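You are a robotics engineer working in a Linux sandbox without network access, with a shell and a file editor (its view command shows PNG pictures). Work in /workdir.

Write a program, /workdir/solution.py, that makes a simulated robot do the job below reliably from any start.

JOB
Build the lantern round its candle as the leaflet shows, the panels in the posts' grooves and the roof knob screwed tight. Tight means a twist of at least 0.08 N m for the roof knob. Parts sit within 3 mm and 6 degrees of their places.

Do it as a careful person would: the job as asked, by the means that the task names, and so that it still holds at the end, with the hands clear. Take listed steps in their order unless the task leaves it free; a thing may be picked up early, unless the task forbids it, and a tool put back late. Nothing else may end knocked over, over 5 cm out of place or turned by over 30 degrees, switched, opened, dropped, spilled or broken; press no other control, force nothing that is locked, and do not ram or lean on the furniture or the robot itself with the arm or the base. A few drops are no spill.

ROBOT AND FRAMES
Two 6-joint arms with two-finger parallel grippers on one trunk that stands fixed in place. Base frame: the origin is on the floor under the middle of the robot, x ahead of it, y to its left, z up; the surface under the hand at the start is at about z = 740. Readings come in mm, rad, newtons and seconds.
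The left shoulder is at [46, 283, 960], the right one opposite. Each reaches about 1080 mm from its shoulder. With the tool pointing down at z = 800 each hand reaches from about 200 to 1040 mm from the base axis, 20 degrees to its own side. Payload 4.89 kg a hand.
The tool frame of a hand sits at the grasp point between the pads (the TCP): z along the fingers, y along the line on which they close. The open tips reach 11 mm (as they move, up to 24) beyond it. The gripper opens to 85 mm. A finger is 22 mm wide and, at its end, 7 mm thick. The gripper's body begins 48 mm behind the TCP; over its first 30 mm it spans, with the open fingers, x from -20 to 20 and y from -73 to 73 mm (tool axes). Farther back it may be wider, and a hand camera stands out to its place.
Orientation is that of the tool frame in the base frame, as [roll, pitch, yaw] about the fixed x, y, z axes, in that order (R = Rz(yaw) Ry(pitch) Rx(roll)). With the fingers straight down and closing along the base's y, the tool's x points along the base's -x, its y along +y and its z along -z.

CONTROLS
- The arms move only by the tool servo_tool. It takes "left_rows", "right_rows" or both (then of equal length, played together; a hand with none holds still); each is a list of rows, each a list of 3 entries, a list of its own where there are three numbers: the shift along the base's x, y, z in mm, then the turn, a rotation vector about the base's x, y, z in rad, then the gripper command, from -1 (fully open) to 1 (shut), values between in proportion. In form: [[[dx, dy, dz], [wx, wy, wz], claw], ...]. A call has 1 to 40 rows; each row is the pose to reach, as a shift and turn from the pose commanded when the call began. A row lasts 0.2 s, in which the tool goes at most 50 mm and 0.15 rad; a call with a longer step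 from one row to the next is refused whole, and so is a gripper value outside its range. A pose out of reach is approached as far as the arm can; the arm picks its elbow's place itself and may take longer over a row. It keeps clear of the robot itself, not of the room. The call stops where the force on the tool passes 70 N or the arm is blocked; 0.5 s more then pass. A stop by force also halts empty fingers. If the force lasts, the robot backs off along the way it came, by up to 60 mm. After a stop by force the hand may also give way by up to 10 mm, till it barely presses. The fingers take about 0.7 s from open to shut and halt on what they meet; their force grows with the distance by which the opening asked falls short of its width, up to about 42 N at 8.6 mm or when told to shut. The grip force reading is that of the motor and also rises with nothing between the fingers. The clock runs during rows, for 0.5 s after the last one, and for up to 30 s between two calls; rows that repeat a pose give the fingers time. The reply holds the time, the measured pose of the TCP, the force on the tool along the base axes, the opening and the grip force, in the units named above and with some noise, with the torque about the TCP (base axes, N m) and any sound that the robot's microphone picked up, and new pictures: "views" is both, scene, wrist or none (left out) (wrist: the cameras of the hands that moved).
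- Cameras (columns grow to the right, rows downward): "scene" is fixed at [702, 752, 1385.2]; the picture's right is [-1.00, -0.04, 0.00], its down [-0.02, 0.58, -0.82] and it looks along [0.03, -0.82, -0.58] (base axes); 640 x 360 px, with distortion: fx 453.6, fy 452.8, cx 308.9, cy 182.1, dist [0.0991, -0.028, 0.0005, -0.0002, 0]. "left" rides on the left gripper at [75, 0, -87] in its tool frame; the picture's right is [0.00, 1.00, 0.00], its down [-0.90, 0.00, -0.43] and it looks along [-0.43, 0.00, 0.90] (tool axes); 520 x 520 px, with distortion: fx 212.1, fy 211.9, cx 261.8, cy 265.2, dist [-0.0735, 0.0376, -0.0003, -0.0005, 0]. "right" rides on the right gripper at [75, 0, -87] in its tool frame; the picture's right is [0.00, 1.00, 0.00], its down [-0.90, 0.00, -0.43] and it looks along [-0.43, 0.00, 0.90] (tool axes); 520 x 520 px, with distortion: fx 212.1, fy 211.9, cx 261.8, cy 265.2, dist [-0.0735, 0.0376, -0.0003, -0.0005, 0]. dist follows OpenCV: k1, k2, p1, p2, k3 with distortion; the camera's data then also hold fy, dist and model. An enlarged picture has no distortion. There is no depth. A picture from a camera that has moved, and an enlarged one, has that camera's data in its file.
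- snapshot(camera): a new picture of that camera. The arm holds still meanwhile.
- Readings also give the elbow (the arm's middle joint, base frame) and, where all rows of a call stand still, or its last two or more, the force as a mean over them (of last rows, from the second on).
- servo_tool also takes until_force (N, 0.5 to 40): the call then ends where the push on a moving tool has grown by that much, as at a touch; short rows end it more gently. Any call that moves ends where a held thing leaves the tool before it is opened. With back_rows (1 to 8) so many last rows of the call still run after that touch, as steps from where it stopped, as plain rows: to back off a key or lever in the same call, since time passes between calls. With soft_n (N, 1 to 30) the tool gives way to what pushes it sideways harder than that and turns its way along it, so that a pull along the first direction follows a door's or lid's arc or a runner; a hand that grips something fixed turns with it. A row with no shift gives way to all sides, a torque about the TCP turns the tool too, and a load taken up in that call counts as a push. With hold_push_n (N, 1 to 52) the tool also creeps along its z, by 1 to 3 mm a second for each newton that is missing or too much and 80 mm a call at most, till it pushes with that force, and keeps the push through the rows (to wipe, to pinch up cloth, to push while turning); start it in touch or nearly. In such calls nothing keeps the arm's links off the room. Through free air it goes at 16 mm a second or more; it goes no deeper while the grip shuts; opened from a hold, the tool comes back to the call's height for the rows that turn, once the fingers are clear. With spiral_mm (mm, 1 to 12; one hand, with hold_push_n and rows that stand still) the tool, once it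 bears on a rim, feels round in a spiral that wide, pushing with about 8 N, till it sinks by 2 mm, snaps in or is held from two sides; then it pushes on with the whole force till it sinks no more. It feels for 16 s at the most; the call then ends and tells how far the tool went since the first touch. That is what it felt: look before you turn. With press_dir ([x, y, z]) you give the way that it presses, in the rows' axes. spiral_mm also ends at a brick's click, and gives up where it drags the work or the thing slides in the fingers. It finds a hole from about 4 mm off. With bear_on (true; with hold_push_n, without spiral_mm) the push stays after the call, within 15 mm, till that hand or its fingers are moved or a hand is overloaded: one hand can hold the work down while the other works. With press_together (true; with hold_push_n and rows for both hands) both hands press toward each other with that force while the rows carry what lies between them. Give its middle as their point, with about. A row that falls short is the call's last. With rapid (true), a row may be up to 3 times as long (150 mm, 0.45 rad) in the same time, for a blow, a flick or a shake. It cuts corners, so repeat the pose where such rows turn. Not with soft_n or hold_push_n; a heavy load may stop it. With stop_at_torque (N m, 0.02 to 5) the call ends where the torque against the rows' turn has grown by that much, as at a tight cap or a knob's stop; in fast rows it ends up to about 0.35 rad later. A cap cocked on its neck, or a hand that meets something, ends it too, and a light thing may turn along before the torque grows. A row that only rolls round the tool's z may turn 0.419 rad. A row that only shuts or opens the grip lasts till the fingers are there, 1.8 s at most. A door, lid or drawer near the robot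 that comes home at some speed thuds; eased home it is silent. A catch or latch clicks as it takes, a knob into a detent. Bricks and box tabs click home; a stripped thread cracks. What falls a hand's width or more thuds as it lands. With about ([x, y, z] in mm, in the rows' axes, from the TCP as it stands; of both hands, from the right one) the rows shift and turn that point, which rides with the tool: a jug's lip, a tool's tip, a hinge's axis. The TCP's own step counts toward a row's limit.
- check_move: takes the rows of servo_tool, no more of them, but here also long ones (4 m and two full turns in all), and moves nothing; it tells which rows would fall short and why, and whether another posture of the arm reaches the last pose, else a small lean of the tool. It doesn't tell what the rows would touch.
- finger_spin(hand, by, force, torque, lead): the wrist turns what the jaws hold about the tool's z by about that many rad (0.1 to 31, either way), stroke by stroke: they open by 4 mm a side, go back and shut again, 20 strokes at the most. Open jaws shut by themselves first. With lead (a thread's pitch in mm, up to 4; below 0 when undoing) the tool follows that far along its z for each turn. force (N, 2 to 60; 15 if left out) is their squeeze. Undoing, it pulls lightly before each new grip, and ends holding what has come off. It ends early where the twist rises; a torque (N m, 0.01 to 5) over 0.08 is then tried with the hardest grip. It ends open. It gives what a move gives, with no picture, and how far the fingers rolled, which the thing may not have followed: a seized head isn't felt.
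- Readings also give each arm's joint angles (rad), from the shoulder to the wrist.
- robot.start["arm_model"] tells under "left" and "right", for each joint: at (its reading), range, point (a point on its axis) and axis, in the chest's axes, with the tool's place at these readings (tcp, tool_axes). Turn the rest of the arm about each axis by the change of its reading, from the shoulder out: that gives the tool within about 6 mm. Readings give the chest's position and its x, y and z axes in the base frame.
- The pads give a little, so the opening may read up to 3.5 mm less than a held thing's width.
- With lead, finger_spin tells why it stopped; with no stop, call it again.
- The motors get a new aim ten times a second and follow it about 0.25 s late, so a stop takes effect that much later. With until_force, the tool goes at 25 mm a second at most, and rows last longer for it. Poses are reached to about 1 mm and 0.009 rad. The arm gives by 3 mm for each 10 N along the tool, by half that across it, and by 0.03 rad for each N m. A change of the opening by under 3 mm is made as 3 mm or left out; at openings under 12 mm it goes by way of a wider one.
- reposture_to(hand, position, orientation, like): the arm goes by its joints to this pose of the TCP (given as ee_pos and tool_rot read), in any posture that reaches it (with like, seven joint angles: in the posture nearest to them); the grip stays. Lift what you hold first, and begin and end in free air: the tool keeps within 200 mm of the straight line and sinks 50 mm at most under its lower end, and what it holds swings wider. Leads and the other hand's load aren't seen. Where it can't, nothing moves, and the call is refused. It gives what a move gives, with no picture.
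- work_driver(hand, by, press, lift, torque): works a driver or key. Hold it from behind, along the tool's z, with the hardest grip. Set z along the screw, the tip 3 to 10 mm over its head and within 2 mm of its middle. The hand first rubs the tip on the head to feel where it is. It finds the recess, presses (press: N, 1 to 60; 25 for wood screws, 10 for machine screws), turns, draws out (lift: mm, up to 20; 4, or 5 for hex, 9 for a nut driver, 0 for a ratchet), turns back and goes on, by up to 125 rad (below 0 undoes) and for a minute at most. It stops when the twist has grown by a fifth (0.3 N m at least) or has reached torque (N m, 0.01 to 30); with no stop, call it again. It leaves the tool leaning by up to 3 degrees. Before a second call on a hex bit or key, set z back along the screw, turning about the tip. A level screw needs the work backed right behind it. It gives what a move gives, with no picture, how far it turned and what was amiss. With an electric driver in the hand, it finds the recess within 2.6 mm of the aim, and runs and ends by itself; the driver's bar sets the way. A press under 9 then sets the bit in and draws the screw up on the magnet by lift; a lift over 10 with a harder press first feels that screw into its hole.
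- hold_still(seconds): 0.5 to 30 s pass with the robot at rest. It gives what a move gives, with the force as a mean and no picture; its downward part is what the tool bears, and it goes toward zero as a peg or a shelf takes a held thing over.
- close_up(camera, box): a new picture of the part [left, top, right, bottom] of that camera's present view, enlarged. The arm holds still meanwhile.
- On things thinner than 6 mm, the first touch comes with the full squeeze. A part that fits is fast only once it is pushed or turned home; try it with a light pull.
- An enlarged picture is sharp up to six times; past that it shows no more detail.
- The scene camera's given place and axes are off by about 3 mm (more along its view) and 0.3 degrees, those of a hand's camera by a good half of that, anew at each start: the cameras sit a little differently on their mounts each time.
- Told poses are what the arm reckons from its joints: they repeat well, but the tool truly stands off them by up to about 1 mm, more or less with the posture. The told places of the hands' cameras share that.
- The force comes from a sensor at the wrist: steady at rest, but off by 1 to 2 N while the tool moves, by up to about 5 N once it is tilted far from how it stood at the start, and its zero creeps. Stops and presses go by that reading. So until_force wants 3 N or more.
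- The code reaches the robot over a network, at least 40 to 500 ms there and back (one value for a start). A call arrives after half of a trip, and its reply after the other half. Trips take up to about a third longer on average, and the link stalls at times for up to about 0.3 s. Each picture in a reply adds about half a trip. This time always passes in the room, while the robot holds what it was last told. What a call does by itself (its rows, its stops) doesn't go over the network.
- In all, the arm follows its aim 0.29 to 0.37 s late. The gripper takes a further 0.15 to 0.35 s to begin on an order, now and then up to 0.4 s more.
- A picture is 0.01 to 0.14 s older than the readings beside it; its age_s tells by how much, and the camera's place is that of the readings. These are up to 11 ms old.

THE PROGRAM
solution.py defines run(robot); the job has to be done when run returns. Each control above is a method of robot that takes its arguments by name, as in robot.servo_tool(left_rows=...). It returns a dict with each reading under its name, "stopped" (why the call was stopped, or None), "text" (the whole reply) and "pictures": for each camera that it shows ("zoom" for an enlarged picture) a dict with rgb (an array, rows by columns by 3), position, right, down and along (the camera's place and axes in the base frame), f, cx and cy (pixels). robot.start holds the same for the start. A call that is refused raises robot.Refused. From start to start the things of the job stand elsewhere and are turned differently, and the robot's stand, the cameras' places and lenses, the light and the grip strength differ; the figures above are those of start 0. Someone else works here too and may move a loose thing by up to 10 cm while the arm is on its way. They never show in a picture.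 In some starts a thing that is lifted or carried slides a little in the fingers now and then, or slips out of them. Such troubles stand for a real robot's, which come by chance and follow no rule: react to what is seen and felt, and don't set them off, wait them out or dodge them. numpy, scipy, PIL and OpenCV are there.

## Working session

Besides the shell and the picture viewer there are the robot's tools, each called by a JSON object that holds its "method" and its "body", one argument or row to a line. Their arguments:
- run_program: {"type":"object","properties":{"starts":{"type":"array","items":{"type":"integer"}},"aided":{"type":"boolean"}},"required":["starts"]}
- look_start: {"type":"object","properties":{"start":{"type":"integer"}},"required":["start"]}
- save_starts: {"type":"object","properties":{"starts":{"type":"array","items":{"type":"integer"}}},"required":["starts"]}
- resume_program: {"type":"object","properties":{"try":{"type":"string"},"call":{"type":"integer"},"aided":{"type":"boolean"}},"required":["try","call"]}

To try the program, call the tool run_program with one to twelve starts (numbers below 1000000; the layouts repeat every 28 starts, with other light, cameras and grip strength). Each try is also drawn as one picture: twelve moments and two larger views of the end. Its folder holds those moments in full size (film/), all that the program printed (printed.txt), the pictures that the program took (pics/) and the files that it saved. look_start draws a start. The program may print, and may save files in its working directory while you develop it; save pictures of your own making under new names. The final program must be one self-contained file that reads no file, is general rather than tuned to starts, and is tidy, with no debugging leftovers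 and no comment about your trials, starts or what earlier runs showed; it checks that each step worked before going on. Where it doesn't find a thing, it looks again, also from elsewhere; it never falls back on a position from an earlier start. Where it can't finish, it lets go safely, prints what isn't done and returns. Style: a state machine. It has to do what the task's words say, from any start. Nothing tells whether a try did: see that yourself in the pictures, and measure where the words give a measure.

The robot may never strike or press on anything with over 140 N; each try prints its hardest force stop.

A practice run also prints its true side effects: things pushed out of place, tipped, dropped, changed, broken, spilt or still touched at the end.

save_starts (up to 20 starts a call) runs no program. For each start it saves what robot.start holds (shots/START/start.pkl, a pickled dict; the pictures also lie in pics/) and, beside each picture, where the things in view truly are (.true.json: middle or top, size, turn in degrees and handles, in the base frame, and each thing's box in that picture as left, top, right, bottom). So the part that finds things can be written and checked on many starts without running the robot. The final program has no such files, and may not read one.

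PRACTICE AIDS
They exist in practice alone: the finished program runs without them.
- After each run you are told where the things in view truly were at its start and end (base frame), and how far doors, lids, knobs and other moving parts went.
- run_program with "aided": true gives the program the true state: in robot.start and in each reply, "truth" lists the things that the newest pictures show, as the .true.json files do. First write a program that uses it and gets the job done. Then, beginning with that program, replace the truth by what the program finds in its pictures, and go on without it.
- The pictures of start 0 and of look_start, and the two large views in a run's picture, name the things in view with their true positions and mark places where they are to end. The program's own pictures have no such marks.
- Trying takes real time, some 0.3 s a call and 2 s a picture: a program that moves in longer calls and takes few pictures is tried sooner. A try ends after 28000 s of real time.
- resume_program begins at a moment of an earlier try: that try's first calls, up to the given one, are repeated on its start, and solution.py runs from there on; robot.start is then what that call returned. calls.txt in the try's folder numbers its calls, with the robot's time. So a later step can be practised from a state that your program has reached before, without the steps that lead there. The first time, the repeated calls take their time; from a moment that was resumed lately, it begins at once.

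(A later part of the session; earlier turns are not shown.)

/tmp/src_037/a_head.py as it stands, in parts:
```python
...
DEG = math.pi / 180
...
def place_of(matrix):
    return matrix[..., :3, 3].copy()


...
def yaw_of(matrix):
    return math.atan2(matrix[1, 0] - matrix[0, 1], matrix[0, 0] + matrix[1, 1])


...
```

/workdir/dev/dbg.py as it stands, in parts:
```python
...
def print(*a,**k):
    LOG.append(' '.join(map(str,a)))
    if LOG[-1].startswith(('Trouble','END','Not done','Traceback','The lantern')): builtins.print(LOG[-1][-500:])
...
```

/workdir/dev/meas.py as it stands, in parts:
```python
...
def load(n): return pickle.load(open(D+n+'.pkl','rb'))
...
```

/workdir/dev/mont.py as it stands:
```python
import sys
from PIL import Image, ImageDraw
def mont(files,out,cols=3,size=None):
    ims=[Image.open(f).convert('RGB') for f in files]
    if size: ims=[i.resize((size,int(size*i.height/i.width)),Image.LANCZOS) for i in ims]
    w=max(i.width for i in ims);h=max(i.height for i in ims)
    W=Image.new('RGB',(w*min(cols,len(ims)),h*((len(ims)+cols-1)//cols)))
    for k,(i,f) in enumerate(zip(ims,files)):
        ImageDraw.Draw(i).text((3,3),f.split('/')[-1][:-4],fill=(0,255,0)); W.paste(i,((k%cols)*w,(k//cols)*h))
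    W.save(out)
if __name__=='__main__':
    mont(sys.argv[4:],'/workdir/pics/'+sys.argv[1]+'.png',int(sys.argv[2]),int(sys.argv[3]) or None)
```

View /workdir/runs/037_start134/film.png

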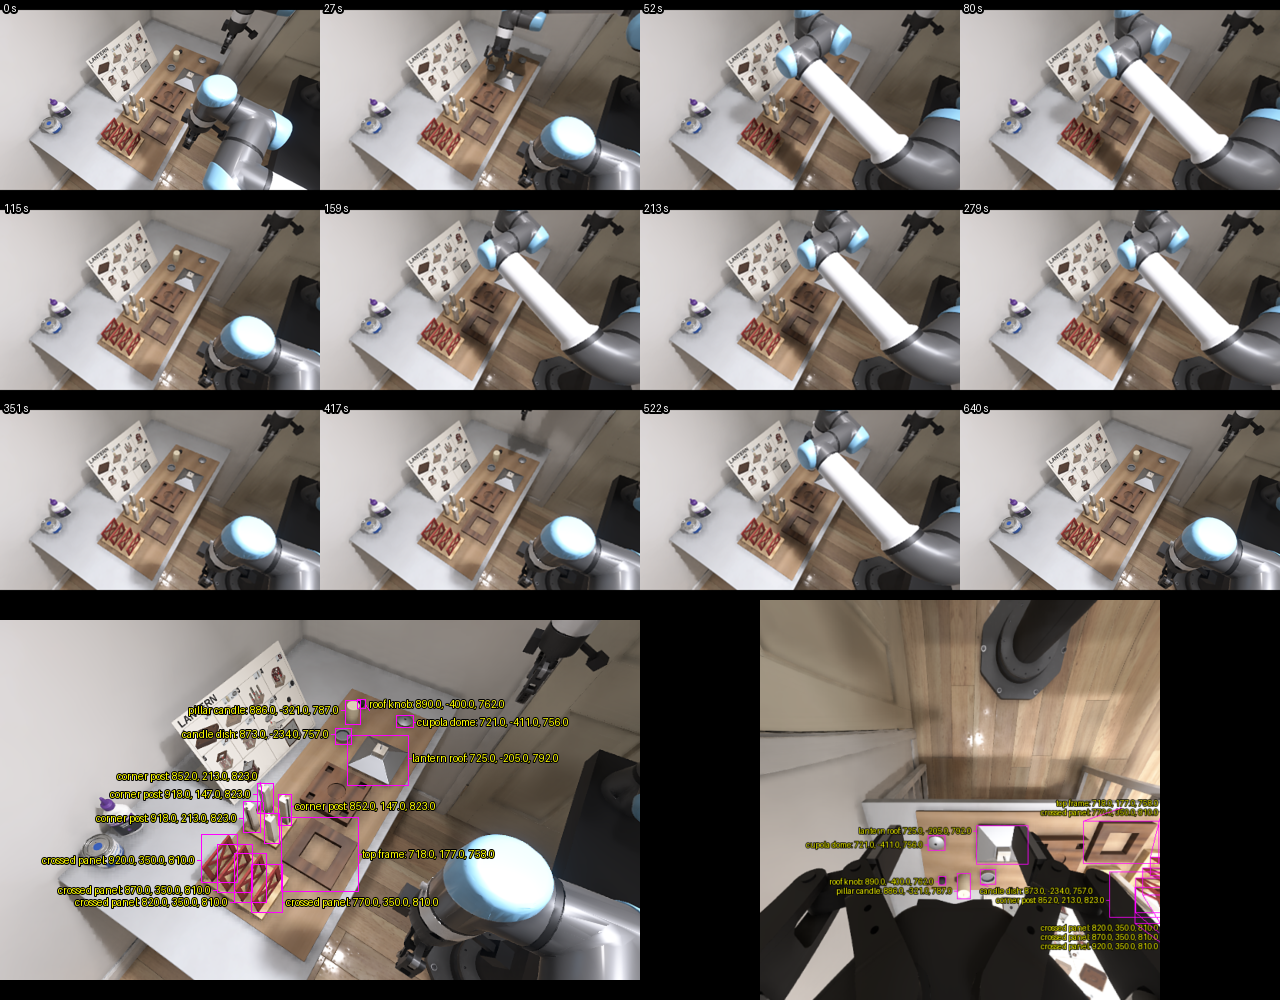

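```bash
cd /workdir; sed -n '/^\[14 /,/^\[75 /p' runs/037_start134/log.txt | grep -v TRUE | cut -c1-150 | head -150
```

```text
[14 t27 r42] survey
    v007 base 0.98 n4 d[-1.72  1.2   2.99] r[ 0.   0.  -0.2] at [773.35 -14.   751.99] y-0.2 t[0. 0.]
    v008 base 0.95 n4 d[-2.58  1.34  1.52] r[ 0.   0.  -0.3] at [772.49 -13.86 750.52] y-0.3 t[0. 0.]
    v009 base 0.97 n4 d[-0.9   2.66  2.23] r[ 0.   0.  -0.2] at [774.17 -12.54 751.23] y-0.2 t[0. 0.]
    v010 base 0.95 n4 d[-1.07  1.06  3.19] r[ 0.   0.  -0.1] at [774.   -14.14 752.19] y-0.1 t[0. 0.]
  calibrated left [-0.7   0.12  2.04] [-0.07  0.13 -0.  ] [-0.   -0.   -0.78] [774.18 -13.88 749.  ] y-0.2 t[0. 0.]
    v011 top_frame 0.99 n3 d[0.43 0.16 0.  ] r[ 0.   0.  -0.3] at [716.62 178.36 749.  ] y-0.3 t[0. 0.]
    v011 top_frame 0.62 n3 d[0.68 0.12 0.  ] r[ 0.   0.  -0.2] at [750.87 178.32 749.  ] y-0.2 t[0. 0.]
    v011 top_frame 0.65 n3 d[0.12 0.48 0.  ] r[ 0.   0.  -0.4] at [716.3  144.68 749.  ] y-0.4 t[0. 0.]
    v011 top_frame 0.54 n3 d[0.68 0.27 0.  ] r[ 0.   0.  -0.1] at [750.86 144.47 749.  ] y-0.1 t[0. 0.]
    v011 top_frame 0.62 n3 d[-0.59  0.3   0.  ] r[ 0.   0.  -0.2] at [691.59 178.5  749.  ] y-0.2 t[0. 0.]
    v012 top_frame 0.97 n3 d[0.51 0.21 0.  ] r[0. 0. 0.] at [717.12 178.57 749.  ] y-0.2 t[0. 0.]
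    v011 stocked 0.40 n3 d[0.23 4.11 0.  ] r[0.  0.  1.9] at [894.41 314.31 749.  ] y1.9 t[0. 0.]
    v011 stocked 0.49 n3 d[-0.34  2.13  0.  ] r[ 0.  0. -2.] at [843.85 326.33 749.  ] y0.1 t[0. 0.]
    v011 stocked 0.40 n3 d[0.07 0.91 0.  ] r[ 0.   0.  -1.6] at [894.26 327.11 749.  ] y0.4 t[0. 0.]
    v011 stocked 0.39 n3 d[ 0.05 -2.87  0.  ] r[ 0.   0.  -0.5] at [896.24 291.33 749.  ] y3.6 t[0. 0.]
    v011 stocked 0.40 n3 d[-0.06  2.62  0.  ] r[ 0.   0.  -0.2] at [598.12  40.82 749.  ] y-0.2 t[0. 0.]
    v011 stocked 0.86 n3 d[-0.02  0.11  0.  ] r[ 0.   0.  -0.1] at [884.16 180.31 749.  ] y-0.1 t[0. 0.]
    v011 stocked 0.46 n3 d[-9.27 -0.35  0.  ] r[ 0.   0.  -0.6] at [886.92 265.85 749.  ] y-3.8 t[0. 0.]
    v011 stocked 0.47 n3 d[ 1.11 -2.03  0.  ] r[0.  0.  2.1] at [851.3  236.17 749.  ] y2.1 t[0. 0.]
    v011 stocked 0.39 n3 d[ 1.3 -4.1  0. ] r[ 0.   0.  -0.3] at [583.48  -1.9  749.  ] y-0.3 t[0. 0.]
    v011 stocked 0.42 n3 d[-0.37  1.93  0.  ] r[ 0.   0.  -0.1] at [583.81 136.13 749.  ] y-0.1 t[0. 0.]
    v013 stocked 0.85 n3 d[0.31 0.41 0.  ] r[ 0.   0.  -0.1] at [884.47 180.72 749.  ] y-0.2 t[0. 0.]
    v011 roof 0.93 n3 d[0.73 0.38 0.  ] r[ 0.   0.  -0.1] at [ 722.91 -203.42  749.  ] y-0.1 t[0. 0.]
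    v011 roof 0.56 n3 d[-0.78  0.42  0.  ] r[ 0.   0.  -0.2] at [847.4  368.62 749.  ] y-2.1 t[0. 0.]
    v011 roof 0.50 n3 d[-1.34  0.96  0.  ] r[ 0.   0.  -0.3] at [ 684.85 -202.84  749.  ] y-0.3 t[0. 0.]
    v011 roof 0.58 n3 d[-1.04 -0.37  0.  ] r[0.  0.  2.2] at [795.14 367.83 749.  ] y0.3 t[0. 0.]
    v011 roof 0.53 n3 d[-1.23  0.89  0.  ] r[0.  0.  0.6] at [824.95 369.09 749.  ] y-1.3 t[0. 0.]
    v014 roof 0.79 n3 d[ 0.02 -0.55  0.  ] r[ 0.  0. -0.] at [ 722.93 -203.97  749.  ] y-0.1 t[0. 0.]
    v015 post 0.84 n3 d[0.21 0.39 0.  ] r[0.  0.  1.6] at [851.57 148.22 753.  ] y-178.6 t[0. 0.]
    v015 top 0.97 n3 d[-0.37 -0.26  0.  ] r[ 0.   0.  -1.3] at [851.2  147.97 753.  ] y-179.9 t[0. 0.]
    v015 top 0.81 n3 d[-0.34 -0.25  0.  ] r[ 0.   0.  -1.3] at [851.23 147.98 753.  ] y-89.9 t[0. 0.]
    v015 top 0.67 n3 d[-0.3  -0.24  0.  ] r[ 0.   0.  -1.2] at [851.27 147.98 753.  ] y0.2 t[0. 0.]
    v015 top 0.82 n3 d[-0.35 -0.26  0.  ] r[ 0.   0.  -1.3] at [851.21 147.97 753.  ] y90.1 t[0. 0.]
    v016 post 0.53 n3 d[4.82 5.15 0.  ] r[0.  0.  1.5] at [856.39 218.98 753.  ] y91.3 t[0. 0.]
    v016 top 0.39 n3 d[0.36 0.05 0.  ] r[0.  0.  0.2] at [856.75 219.03 753.  ] y91.5 t[0. 0.]
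    v016 top 0.38 n3 d[0.43 0.04 0.  ] r[0.  0.  0.5] at [856.82 219.02 753.  ] y-178.2 t[0. 0.]
    v016 top 0.39 n3 d[0.36 0.04 0.  ] r[0.  0.  0.3] at [856.76 219.02 753.  ] y-88.5 t[0. 0.]
    v016 top 0.42 n3 d[ 0.24 -0.04  0.  ] r[ 0.   0.  -0.5] at [856.63 218.94 753.  ] y0.8 t[0. 0.]
    v017 post 0.81 n3 d[-0.23  0.26  0.  ] r[0.  0.  1.3] at [917.12 147.87 753.  ] y-88.9 t[0. 0.]
    v017 top 0.98 n3 d[ 0.05 -0.31  0.  ] r[ 0.   0.  -1.1] at [917.18 147.56 753.  ] y-90.0 t[0. 0.]
    v017 top 0.82 n3 d[ 0.06 -0.3   0.  ] r[ 0.   0.  -1.1] at [917.18 147.58 753.  ] y-0.0 t[0. 0.]
    v017 top 0.62 n3 d[ 0.04 -0.31  0.  ] r[ 0.   0.  -1.2] at [917.17 147.56 753.  ] y89.9 t[0. 0.]
    v017 top 0.78 n3 d[ 0.04 -0.32  0.  ] r[ 0.   0.  -1.2] at [917.16 147.55 753.  ] y179.9 t[0. 0.]
    v018 post 0.99 n3 d[4.36 3.15 0.  ] r[0.  0.  1.3] at [921.93 216.77 753.  ] y1.1 t[0. 0.]
    v018 top 0.00 n3 d[0. 0. 0.] r[0. 0. 0.] at [921.93 216.77 753.  ] y1.1 t[0. 0.]
    v018 top 0.00 n3 d[ 0. -0.  0.] r[0. 0. 0.] at [921.93 216.77 753.  ] y91.1 t[0. 0.]
    v018 top 0.00 n3 d[0. 0. 0.] r[0. 0. 0.] at [921.93 216.77 753.  ] y-178.9 t[0. 0.]
    v018 top 0.00 n3 d[ 0. -0.  0.] r[0. 0. 0.] at [921.93 216.77 753.  ] y-88.9 t[0. 0.]
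    v011 post 0.57 n3 d[4.95 5.99 0.  ] r[  0.    0.  -12.4] at [895.14 308.19 749.  ] y-18.8 t[0. 0.]
    v011 top 0.60 n3 d[ 0.03 -0.64  0.  ] r[ 0.   0.  -0.6] at [895.16 307.55 749.  ] y-19.4 t[0. 0.]
    v011 top 0.56 n3 d[ 0.1 -0.4  0. ] r[ 0.   0.  -0.8] at [895.24 307.79 749.  ] y70.4 t[0. 0.]
    v011 top 0.55 n3 d[-0.29 -0.82  0.  ] r[ 0.   0.  -0.3] at [894.85 307.37 749.  ] y160.9 t[0. 0.]
    v011 top 0.61 n3 d[-0.31 -1.22  0.  ] r[ 0.   0.  -0.1] at [894.83 306.97 749.  ] y-108.9 t[0. 0.]
    v011 post 0.39 n3 d[-0.33 -0.4   0.  ] r[ 0.   0.  -5.5] at [935.86  75.8  749.  ] y-24.7 t[0. 0.]
    v011 top 0.84 n3 d[ 0.19 -0.09  0.  ] r[0.  0.  1.3] at [936.05  75.71 749.  ] y-23.4 t[0. 0.]
    v011 top 0.75 n3 d[ 0.01 -0.41  0.  ] r[0.  0.  0.6] at [935.87  75.39 749.  ] y65.8 t[0. 0.]
    v011 top 0.69 n3 d[-0.14 -0.8   0.  ] r[ 0.   0.  -0.6] at [935.72  75.   749.  ] y154.6 t[0. 0.]
    v011 top 0.78 n3 d[ 0.12 -0.14  0.  ] r[0.  0.  0.7] at [935.98  75.66 749.  ] y-114.1 t[0. 0.]
    v011 post 0.56 n3 d[-5.25  5.98  0.  ] r[ 0.   0.  -6.1] at [860.93 310.18 749.  ] y0.3 t[0. 0.]
    v011 top 0.66 n3 d[ 0.97 -1.17  0.  ] r[0.  0.  0.1] at [861.9  309.01 749.  ] y0.4 t[0. 0.]
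    v011 top 0.61 n3 d[ 0.49 -0.43  0.  ] r[ 0.   0.  -0.3] at [861.43 309.75 749.  ] y90.1 t[0. 0.]
    v011 top 0.54 n3 d[0.28 0.09 0.  ] r[ 0.   0.  -1.5] at [861.22 310.27 749.  ] y178.9 t[0. 0.]
    v011 top 0.55 n3 d[ 0.92 -1.33  0.  ] r[ 0.  0. -0.] at [861.86 308.85 749.  ] y-89.7 t[0. 0.]
    v011 post 0.37 n3 d[ 0.2 -2.8  0. ] r[ 0.   0.  -9.5] at [932.39  63.4  749.  ] y-41.7 t[0. 0.]
    v011 top 0.70 n3 d[ 0.37 -0.58  0.  ] r[ 0.   0.  -1.8] at [932.76  62.82 749.  ] y-43.5 t[0. 0.]
    v011 top 0.66 n3 d[ 0.43 -0.7   0.  ] r[ 0.   0.  -1.6] at [932.82  62.7  749.  ] y46.7 t[0. 0.]
    v011 top 0.56 n3 d[ 0.75 -0.23  0.  ] r[ 0.   0.  -1.5] at [933.14  63.17 749.  ] y136.8 t[0. 0.]
    v011 top 0.66 n3 d[ 0.48 -0.07  0.  ] r[ 0.   0.  -2.2] at [932.87  63.32 749.  ] y-133.9 t[0. 0.]
    v011 post 0.47 n3 d[0.14 0.11 0.  ] r[0. 0. 6.] at [726.32 186.31 749.  ] y-0.4 t[0. 0.]
    v011 top 0.56 n3 d[-1.73 -0.09  0.  ] r[0.  0.  0.3] at [724.59 186.22 749.  ] y-0.1 t[0. 0.]
    v011 top 0.61 n3 d[ 2.09 -0.05  0.  ] r[ 0.   0.  -0.7] at [728.41 186.26 749.  ] y88.8 t[0. 0.]
    v011 top 0.63 n3 d[2.24 0.4  0.  ] r[ 0.   0.  -0.9] at [728.56 186.71 749.  ] y178.7 t[0. 0.]
    v011 top 0.59 n3 d[-1.01  0.45  0.  ] r[ 0.   0.  -1.6] at [725.31 186.76 749.  ] y-92.0 t[0. 0.]
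    v019 post 0.29 n3 d[0.53 1.51 0.  ] r[0.  0.  0.4] at [936.58  77.22 749.  ] y-23.0 t[0. 0.]
    v019 top 0.56 n3 d[-0.7  -1.65  0.  ] r[ 0.   0.  -0.7] at [935.87  75.57 749.  ] y-23.8 t[0. 0.]
    v019 top 0.58 n3 d[-0.64 -1.73  0.  ] r[ 0.   0.  -0.5] at [935.94  75.49 749.  ] y66.5 t[0. 0.]
    v019 top 0.59 n3 d[-0.56 -1.73  0.  ] r[ 0.   0.  -0.6] at [936.02  75.49 749.  ] y156.3 t[0. 0.]
    v019 top 0.63 n3 d[-0.71 -1.64  0.  ] r[ 0.   0.  -1.5] at [935.86  75.58 749.  ] y-114.5 t[0. 0.]
    v020 post 0.46 n3 d[-0.13  2.01  0.  ] r[ 0.   0.  -1.9] at [861.77 311.02 749.  ] y-1.5 t[0. 0.]
    v020 top 0.50 n3 d[-0.13  0.64  0.  ] r[0.  0.  1.2] at [861.65 311.66 749.  ] y-0.3 t[0. 0.]
    v020 top 0.46 n3 d[-0.03 -0.27  0.  ] r[0.  0.  0.8] at [861.74 310.75 749.  ] y89.3 t[0. 0.]
    v020 top 0.48 n3 d[-0.07 -1.83  0.  ] r[0.  0.  0.5] at [861.7  309.19 749.  ] y179.0 t[0. 0.]
    v020 top 0.53 n3 d[-0.13  0.59  0.  ] r[0.  0.  1.1] at [861.64 311.61 749.  ] y-90.4 t[0. 0.]
    v021 post 0.44 n3 d[-2.48  1.5   0.  ] r[  0.    0.  -16.2] at [892.69 309.05 749.  ] y-35.6 t[0. 0.]
    v021 top 0.29 n3 d[ 0.92 -0.19 -0.  ] r[0.  0.  1.3] at [893.6  308.86 749.  ] y-34.3 t[0. 0.]
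    v021 top 0.26 n3 d[-1.19  0.96  0.  ] r[0.  0.  1.3] at [891.5  310.01 749.  ] y55.7 t[0. 0.]
    v021 top 0.31 n3 d[-1.99 -0.01  0.  ] r[0. 0. 1.] at [890.7  309.04 749.  ] y145.4 t[0. 0.]
    v021 top 0.32 n3 d[-1.82  0.1  -0.  ] r[0.  0.  0.2] at [890.87 309.15 749.  ] y-125.4 t[0. 0.]
    v011 candle 0.69 n2 d[-0.4 -0.6  0. ] r[0. 0. 0.] at [ 847.79 -190.4   749.  ] y0.0 t[0. 0.]
    v011 candle 0.44 n2 d[-2.67 -4.06  0.  ] r[0. 0. 0.] at [697.51 176.14 749.  ] y0.0 t[0. 0.]
    v011 candle 0.42 n2 d[1.81 1.81 0.  ] r[0. 0. 0.] at [587.99 120.01 749.  ] y0.0 t[0. 0.]
    v011 candle 0.58 n5 d[-8.91  3.05  0.64] r[ 3.8 -0.1  0. ] at [591.91 123.59 749.04] y-0.7 t[-21.8  -3.5]
    v011 candle 0.49 n2 d[ 3.08 -1.44  0.  ] r[0. 0. 0.] at [587.26  32.76 749.  ] y0.0 t[0. 0.]
    v011 candle 0.53 n5 d[-5.5  -1.54 -0.45] r[-1.8  1.9 -0. ] at [590.95  31.5  746.81] y0.3 t[-18.3   1.7]
    v011 candle 0.46 n2 d[2.96 0.92 0.  ] r[0. 0. 0.] at [735.15 181.12 749.  ] y0.0 t[0. 0.]
    v022 candle 0.38 n2 d[ 2.08 -0.62  0.  ] r[0. 0. 0.] at [ 849.86 -191.03  749.  ] y0.0 t[0. 0.]
    v023 candle 0.46 n5 d[ 1.74  1.34 -0.14] r[ 5.8  0.4 -0. ] at [589.38 126.31 746.02] y-1.6 t[-15.4  -5.6]
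    v011 dome 0.66 n2 d[-0.92  2.94  0.  ] r[0. 0. 0.] at [ 871.27 -232.86  749.  ] y0.0 t[0. 0.]
    v011 dome 0.50 n2 d[-1.38 -1.31  0.  ] r[0. 0. 0.] at [560.8   26.89 740.  ] y0.0 t[0. 0.]
    v011 dome 0.33 n2 d[-1.73  0.79  0.  ] r[0. 0. 0.] at [696.45 200.99 749.  ] y0.0 t[0. 0.]
    v011 dome 0.49 n2 d[4.54 5.19 0.  ] r[0. 0. 0.] at [848.73 325.39 740.  ] y0.0 t[0. 0.]
    v011 dome 0.48 n2 d[-4.36  3.91  0.  ] r[0. 0. 0.] at [557.82 230.11 740.  ] y0.0 t[0. 0.]
    v024 dome 0.50 n2 d[-3.74  6.12  0.  ] r[0. 0. 0.] at [ 867.53 -226.75  749.  ] y0.0 t[0. 0.]
    v011 dish 0.77 n2 d[ 0.   -0.83  0.  ] r[0. 0. 0.] at [ 870.19 -232.63  749.  ] y0.0 t[0. 0.]
    v011 dish 0.28 n2 d[-0.55  0.39  0.  ] r[0. 0. 0.] at [699.64 194.59 749.  ] y0.0 t[0. 0.]
    v011 dish 0.39 n2 d[2.12 0.08 0.  ] r[0. 0. 0.] at [736.31 194.28 749.  ] y0.0 t[0. 0.]
    v011 dish 0.49 n5 d[-1.44 -2.41 -0.04] r[-1.4 -1.4 -0. ] at [564.43  25.59 744.87] y0.1 t[-11.3   1.4]
    v011 dish 0.47 n2 d[-2.43 -2.61  0.  ] r[0. 0. 0.] at [561.75  25.59 740.  ] y0.0 t[0. 0.]
    v011 dish 0.34 n2 d[2.32 5.01 0.  ] r[0. 0. 0.] at [978.5  133.21 740.  ] y0.0 t[0. 0.]
    v025 dish 0.96 n2 d[ 0.43 -0.03  0.  ] r[0. 0. 0.] at [ 870.62 -232.66  749.  ] y0.0 t[0. 0.]
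    v011 knob 0.64 n2 d[-0.75 -0.75  0.  ] r[0. 0. 0.] at [889.44 261.45 749.  ] y0.0 t[0. 0.]
    v011 knob 0.54 n2 d[-2.19  3.28  0.  ] r[0. 0. 0.] at [ 867.99 -240.52  749.  ] y0.0 t[0. 0.]
    v011 knob 0.54 n2 d[-11.45  -0.03   0.  ] r[0. 0. 0.] at [ 870.74 -231.83  749.  ] y0.0 t[0. 0.]
    v011 knob 0.54 n2 d[ 5.59 -2.67  0.  ] r[0. 0. 0.] at [ 867.77 -240.47  749.  ] y0.0 t[0. 0.]
    v011 knob 0.66 n2 d[7.67 7.92 0.  ] r[0. 0. 0.] at [909.85 284.12 749.  ] y0.0 t[0. 0.]
    v011 knob 0.53 n5 d[7.09 9.16 0.17] r[0.  0.1 0. ] at [909.25 277.   749.17] y0.0 t[ 0.1 36.8]
    v026 knob 0.45 n2 d[ 3.94 -0.47  0.  ] r[0. 0. 0.] at [913.79 283.65 749.  ] y0.0 t[0. 0.]
    v026 knob 0.47 n5 d[ 4.69  2.   -0.01] r[-0.8 -0.3  0. ] at [914.59 277.76 748.97] y-0.1 t[-0.2 36.9]
    v027 knob 0.37 n2 d[6.34 7.22 0.  ] r[0. 0. 0.] at [895.77 268.66 749.  ] y0.0 t[0. 0.]
    v028 stocked 0.26 n3 d[-0.18  5.67  0.  ] r[0.  0.  0.5] at [ 715.15 -232.28  749.  ] y-89.5 t[0. 0.]
    v028 stocked 0.15 n3 d[-0.68 -3.43  0.  ] r[0. 0. 0.] at [ 714.65 -291.38  749.  ] y-90.0 t[0. 0.]
    v028 stocked 0.25 n3 d[2.98 3.77 0.  ] r[0.  0.  0.2] at [ 740.31 -232.18  749.  ] y-89.8 t[0. 0.]
    v028 stocked 0.18 n3 d[ 3.04 -3.34  0.  ] r[0. 0. 0.] at [ 740.37 -291.3   749.  ] y-90.0 t[0. 0.]
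    v028 stocked 0.20 n3 d[0.19 2.61 0.  ] r[ 0.   0.  -0.7] at [ 757.52 -235.34  749.  ] y81.1 t[0. 0.]
    v028 post 0.41 n3 d[0.07 7.63 0.  ] r[ 0.   0.  -6.4] at [ 713.4  -242.32  749.  ] y0.0 t[0. 0.]
    v028 top 0.48 n3 d[-0.2  -0.31  0.  ] r[0.  0.  0.6] at [ 713.2  -242.64  749.  ] y0.7 t[0. 0.]
    v028 top 0.45 n3 d[-1.07 -0.1   0.  ] r[0.  0.  0.3] at [ 712.33 -242.42  749.  ] y90.3 t[0. 0.]
    v028 top 0.57 n3 d[-1.11 -0.16  0.  ] r[ 0.   0.  -0.1] at [ 712.3  -242.48  749.  ] y180.0 t[0. 0.]
    v028 top 0.53 n3 d[-0.38 -0.29  0.  ] r[0.  0.  0.8] at [ 713.02 -242.61  749.  ] y-89.2 t[0. 0.]
    v028 post 0.20 n3 d[-0.8   0.32  0.  ] r[ 0.   0.  -5.7] at [ 678.53 -305.63  749.  ] y0.8 t[0. 0.]
    v028 top 0.51 n3 d[ 0.02 -0.07  0.  ] r[ 0.   0.  -0.3] at [ 678.55 -305.7   749.  ] y0.5 t[0. 0.]
    v028 top 0.46 n3 d[ 0.1  -0.05  0.  ] r[ 0.   0.  -0.2] at [ 678.63 -305.69  749.  ] y90.5 t[0. 0.]
    v028 top 0.36 n3 d[0.11 0.03 0.  ] r[ 0.   0.  -0.2] at [ 678.64 -305.6   749.  ] y-179.5 t[0. 0.]
    v028 top 0.39 n3 d[0.02 0.02 0.  ] r[ 0.   0.  -0.2] at [ 678.55 -305.61  749.  ] y-89.5 t[0. 0.]
    v028 post 0.27 n3 d[-2.11 -0.72  0.  ] r[0. 0. 1.] at [ 725.22 -250.67  749.  ] y-5.4 t[0. 0.]
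    v028 top 0.45 n3 d[-0.17 -0.26  0.  ] r[0.  0.  2.1] at [ 725.05 -250.93  749.  ] y-3.3 t[0. 0.]
    v028 top 0.55 n3 d[-0.11 -0.31  0.  ] r[0.  0.  2.2] at [ 725.11 -250.98  749.  ] y86.7 t[0. 0.]
    v028 top 0.49 n3 d[-0.32 -0.23  0.  ] r[0.  0.  2.6] at [ 724.9 -250.9  749. ] y177.1 t[0. 0.]
    v028 top 0.45 n3 d[-0.68 -0.17  0.  ] r[0.  0.  2.1] at [ 724.54 -250.85  749.  ] y-93.4 t[0. 0.]
    v028 post 0.27 n3 d[-1.62  1.19  0.  ] r[ 0.   0.  -5.8] at [ 817.71 -294.77  749.  ] y26.4 t[0. 0.]
    v028 top 0.34 n3 d[ 0.92 -0.64  0.  ] r[0.  0.  0.7] at [ 818.63 -295.4   749.  ] y27.0 t[0. 0.]
    v028 top 0.31 n3 d[ 0.49 -0.76  0.  ] r[0.  0.  0.4] at [ 818.2  -295.53  749.  ] y116.8 t[0. 0.]
    v028 top 0.34 n3 d[ 0.46 -0.93  0.  ] r[0.  0.  0.3] at [ 818.17 -295.69  749.  ] y-153.4 t[0. 0.]
    v028 top 0.32 n3 d[ 0.91 -0.83  0.  ] r[0.  0.  0.4] at [ 818.62 -295.6   749.  ] y-63.2 t[0. 0.]
    v028 post 0.32 n3 d[-3.35  0.84  0.  ] r[ 0.   0.  -1.1] at [ 593.98 -285.11  749.  ] y5.3 t[0. 0.]
    v028 top 0.47 n3 d[-0.45  0.13  0.  ] r[ 0.   0.  -3.3] at [ 593.53 -284.98  749.  ] y2.0 t[0. 0.]
    v028 top 0.49 n3 d[-0.64  0.2   0.  ] r[ 0.   0.  -3.4] at [ 593.34 -284.91  749.  ] y91.9 t[0. 0.]
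    v028 top 0.47 n3 d[-0.64 -0.05  0.  ] r[ 0.   0.  -3.1] at [ 593.34 -285.16  749.  ] y-177.8 t[0. 0.]
    v028 top 0.51 n3 d[-0.44 -0.14  0.  ] r[ 0.   0.  -2.9] at [ 593.53 -285.25  749.  ] y-87.6 t[0. 0.]
```

```bash
cd /workdir; grep -l "leant\|leaned\|blocked" runs/*/log.txt runs/*/printed.txt 2>/dev/null; grep -h "leant" runs/*/log.txt | grep -v start134 | cut -c1-160 | sort | uniq -c | sort -rn | head -30; cat dev/x11.py
```

```text
runs/027_start119/log.txt
runs/037_start134/log.txt
runs/007_start6/printed.txt
      1       >> 639.9 ['the right forearm leant on something, up to 6 N']
      1       >> 637.2 ['the right forearm leant on something, up to 48 N', 'stopped in row 11 (right hand): the arm was blocked; the commanded pose is now the measured
      1       >> 598.2 ['the right forearm leant on something, up to 5 N']
      1       >> 595.6 ['the right forearm leant on something, up to 40 N', 'stopped in row 11 (right hand): the arm was blocked; the commanded pose is now the measured
      1       >> 555.5 ['the right forearm leant on something, up to 60 N', 'stopped in row 11 (right hand): the arm was blocked; the commanded pose is now the measured
      1       >> 518.7 ['the right forearm leant on something, up to 5 N']
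      1       >> 516.0 ['the right forearm leant on something, up to 47 N', 'stopped in row 11 (right hand): the arm was blocked; the commanded pose is now the measured
      1       >> 476.0 ['the right forearm leant on something, up to 63 N', 'stopped in row 11 (right hand): the arm was blocked; the commanded pose is now the measured
      1       >> 437.9 ['the right forearm leant on something, up to 5 N']
      1       >> 435.2 ['the right forearm leant on something, up to 34 N', 'stopped in row 11 (right hand): the arm was blocked; the commanded pose is now the measured
      1       >> 396.4 ['the right forearm leant on something, up to 57 N', 'stopped in row 11 (right hand): the arm was blocked; the commanded pose is now the measured
      1       >> 354.1 ['the right forearm leant on something, up to 48 N', 'stopped in row 11 (right hand): the arm was blocked; the commanded pose is now the measured
      1       >> 313.8 ['the right forearm leant on something, up to 47 N', 'stopped in row 11 (right hand): the arm was blocked; the commanded pose is now the measured
      1       >> 276.1 ['the right forearm leant on something, up to 7 N']
      1       >> 273.5 ['the right forearm leant on something, up to 57 N', 'stopped in row 11 (right hand): the arm was blocked; the commanded pose is now the measured
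      1       >> 206.9 ['the right forearm leant on something, up to 76 N', 'stopped in row 12 (right hand): the arm was blocked; the commanded pose is now the measured
      1       >> 145.5 ['the right forearm leant on something, up to 9 N']
      1       >> 142.8 ['the right forearm leant on something, up to 40 N', 'stopped in row 11 (right hand): the arm was blocked; the commanded pose is now the measured
      1       >> 1256.3 ['the right wrist leant on something, up to 21 N']
      1       >> 1254.0 ['the right wrist leant on something, up to 21 N']
      1       >> 1251.3 ['the right wrist leant on something, up to 27 N']
      1       >> 1221.5 ['the right wrist leant on something, up to 17 N']
      1       >> 1219.2 ['the right wrist leant on something, up to 22 N']
      1       >> 1216.4 ['the right wrist leant on something, up to 29 N']
from lib import *
def load_state(run,call):
    S=pickle.load(open(f'/workdir/runs/{run}/snaps.pkl','rb')); d=S[call]
    def init(self,robot,side): vars(self).update(d['hands'][side=='right']); self.robot=robot
    Hand.__init__=init
    b=Builder(None); B=b.bench; kinds={k.name:k for k in KIT+(BOARD,)}
    B.things=[Thing(kinds[n],w) for n,w in d['things']]; th=lambda i: None if i is None else B.things[i]
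    B.lost=[th(i) for i in d['lost']]; B.board=d['board']; B.room+=[(s,B.board) for s in SURROUNDINGS]
    for s,i in zip(B.seats,d['seats']): s.thing=th(i)
    for h in B.hands: h.load=th(h.load)
    b.hand=B.hands[d['hand']]; b.seat=None if d['seat'] is None else B.seats[d['seat']]; b.part=th(d['part']); vars(b).update(d['rest'])
    if d.get('plan'): b.plan=Plan(0,b.hand,b.part,*(d['plan'] if len(d['plan'])==5 else d['plan'][1:]))
    return b
def tp(T):
    y=T[:3,1]; yaw=math.atan2(-y[0],y[1]); R=pose(turn=-yaw*Z)@T
    return f'{place_of(T).round(1)} yaw {yaw/DEG:.0f} lean {math.atan2(R[0,2],-R[2,2])/DEG:.0f}'
if __name__=='__main__':
  for call in 597,821:
    b=load_state('026_start109',call); h=b.hand; h.width=44.5
    g=raised(h,b.part.where@b.plan.place_grip,KNOB.rise); print(tp(h.aimed),tp(g))
    obs=b.bench.obstacles(h)
    print(risk(h,np.array([shifted(g,z*Z) for z in range(-35,260,15)]),obs).round())
    for sh,w in obs:
        r=risk(h,np.array([shifted(g,z*Z) for z in range(-35,260,15)]),[(sh,w)])
        if r.max()>9: print(place_of(w),r.round())
    try: print([(tp(a),r) for a,r in route(h,g,obs)])
    except NoWay as e: print(e)
```

```bash
cd /workdir; sed -n '1,/^\[14 /p' runs/037_start134/log.txt | grep -v TRUE | cut -c1-150; cat > /tmp/b.py <<'E'
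import sys; sys.path.insert(0,'/workdir/dev')
from lib import *
import glob
for d in sorted(glob.glob('/workdir/runs/0[23]*')):
    try: S=pickle.load(open(d+'/snaps.pkl','rb'))
    except Exception: continue
    s=S[max(S)]
    if s['board'] is None: continue
    base=[w for n,w in s['things'] if n=='base'][0]
    print(d[-12:], (place_of(s['board'])-place_of(base)).round(0), round(yaw_of(s['board'])/DEG,1), place_of(base).round())
E
python3 /tmp/b.py; python3 dev/mont.py m1 2 640 runs/037_start134/v001.jpg runs/037_start134/v011.jpg
```

```text
[0 t0 r0] begin
    v001 base 0.99 n4 d[ 0.62  2.86 -4.16] r[0.  0.  0.1] at [775.42 -18.44 744.84] y0.1 t[0. 0.]
    v001 base 0.59 n4 d[0.42 0.   0.52] r[0.  0.  0.1] at [775.22  -9.3  749.52] y0.1 t[0. 0.]
    v001 base 0.49 n4 d[-0.07 -1.88  1.97] r[ 0.   0.  -0.8] at [744.73 162.82 750.97] y-0.8 t[0. 0.]
    v001 base 0.59 n4 d[-1.12  8.02  0.01] r[ 0.   0.  -0.4] at [701.68 164.72 749.01] y-0.4 t[0. 0.]
    v001 base 0.59 n4 d[-1.14  0.19 -0.2 ] r[ 0.   0.  -0.4] at [701.66 164.89 748.8 ] y-0.4 t[0. 0.]
    v002 base 0.88 n4 d[-0.13  0.58 -0.13] r[ 0.   0.  -0.2] at [775.3  -17.86 744.71] y-0.1 t[0. 0.]
    v001 work_board 0.73 n3 d[-0.04 -0.64  0.  ] r[0.  0.  0.1] at [ 764.76 -167.94  749.  ] y-0.1 t[0. 0.]
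    v001 work_board 0.51 n3 d[-0.11  0.68  0.  ] r[0.  0.  0.2] at [ 764.69 -234.62  749.  ] y-0.1 t[0. 0.]
    v001 work_board 0.71 n3 d[0.09 0.31 0.  ] r[0.  0.  0.1] at [764.89 -14.99 749.  ] y-0.1 t[0. 0.]
    v001 work_board 0.50 n3 d[-0.02 -0.48  0.  ] r[0.  0.  0.1] at [ 764.78 -147.78  749.  ] y-0.1 t[0. 0.]
    v003 base 0.97 n4 d[-0.27 -0.14 -4.43] r[0. 0. 0.] at [775.02 -18.   744.57] y-0.1 t[0. 0.]
    v004 base 0.99 n4 d[ 1.19 -0.34 -4.84] r[ 0.  0. -0.] at [776.49 -18.2  744.16] y-0.1 t[0. 0.]
    v005 base 0.95 n4 d[ 2.44  2.84 -5.  ] r[0. 0. 0.] at [777.73 -15.02 744.  ] y-0.1 t[0. 0.]
    v006 base 0.93 n4 d[-3.66  4.51 -4.86] r[ 0.  0. -0.] at [771.64 -13.34 744.14] y-0.1 t[0. 0.]
  calibrated right [ 2.44  0.75 -4.3 ] [-0.19  0.08 -0.02] [0.   0.   0.64] [775.07 -15.19 749.  ] y-0.0 t[0. 0.]
[14 t27 r42] surveyTraceback (most recent call last):
  File "/tmp/b.py", line 7, in <module>
    s=S[max(S)]
        ~~~^^^
ValueError: max() iterable argument is empty
```

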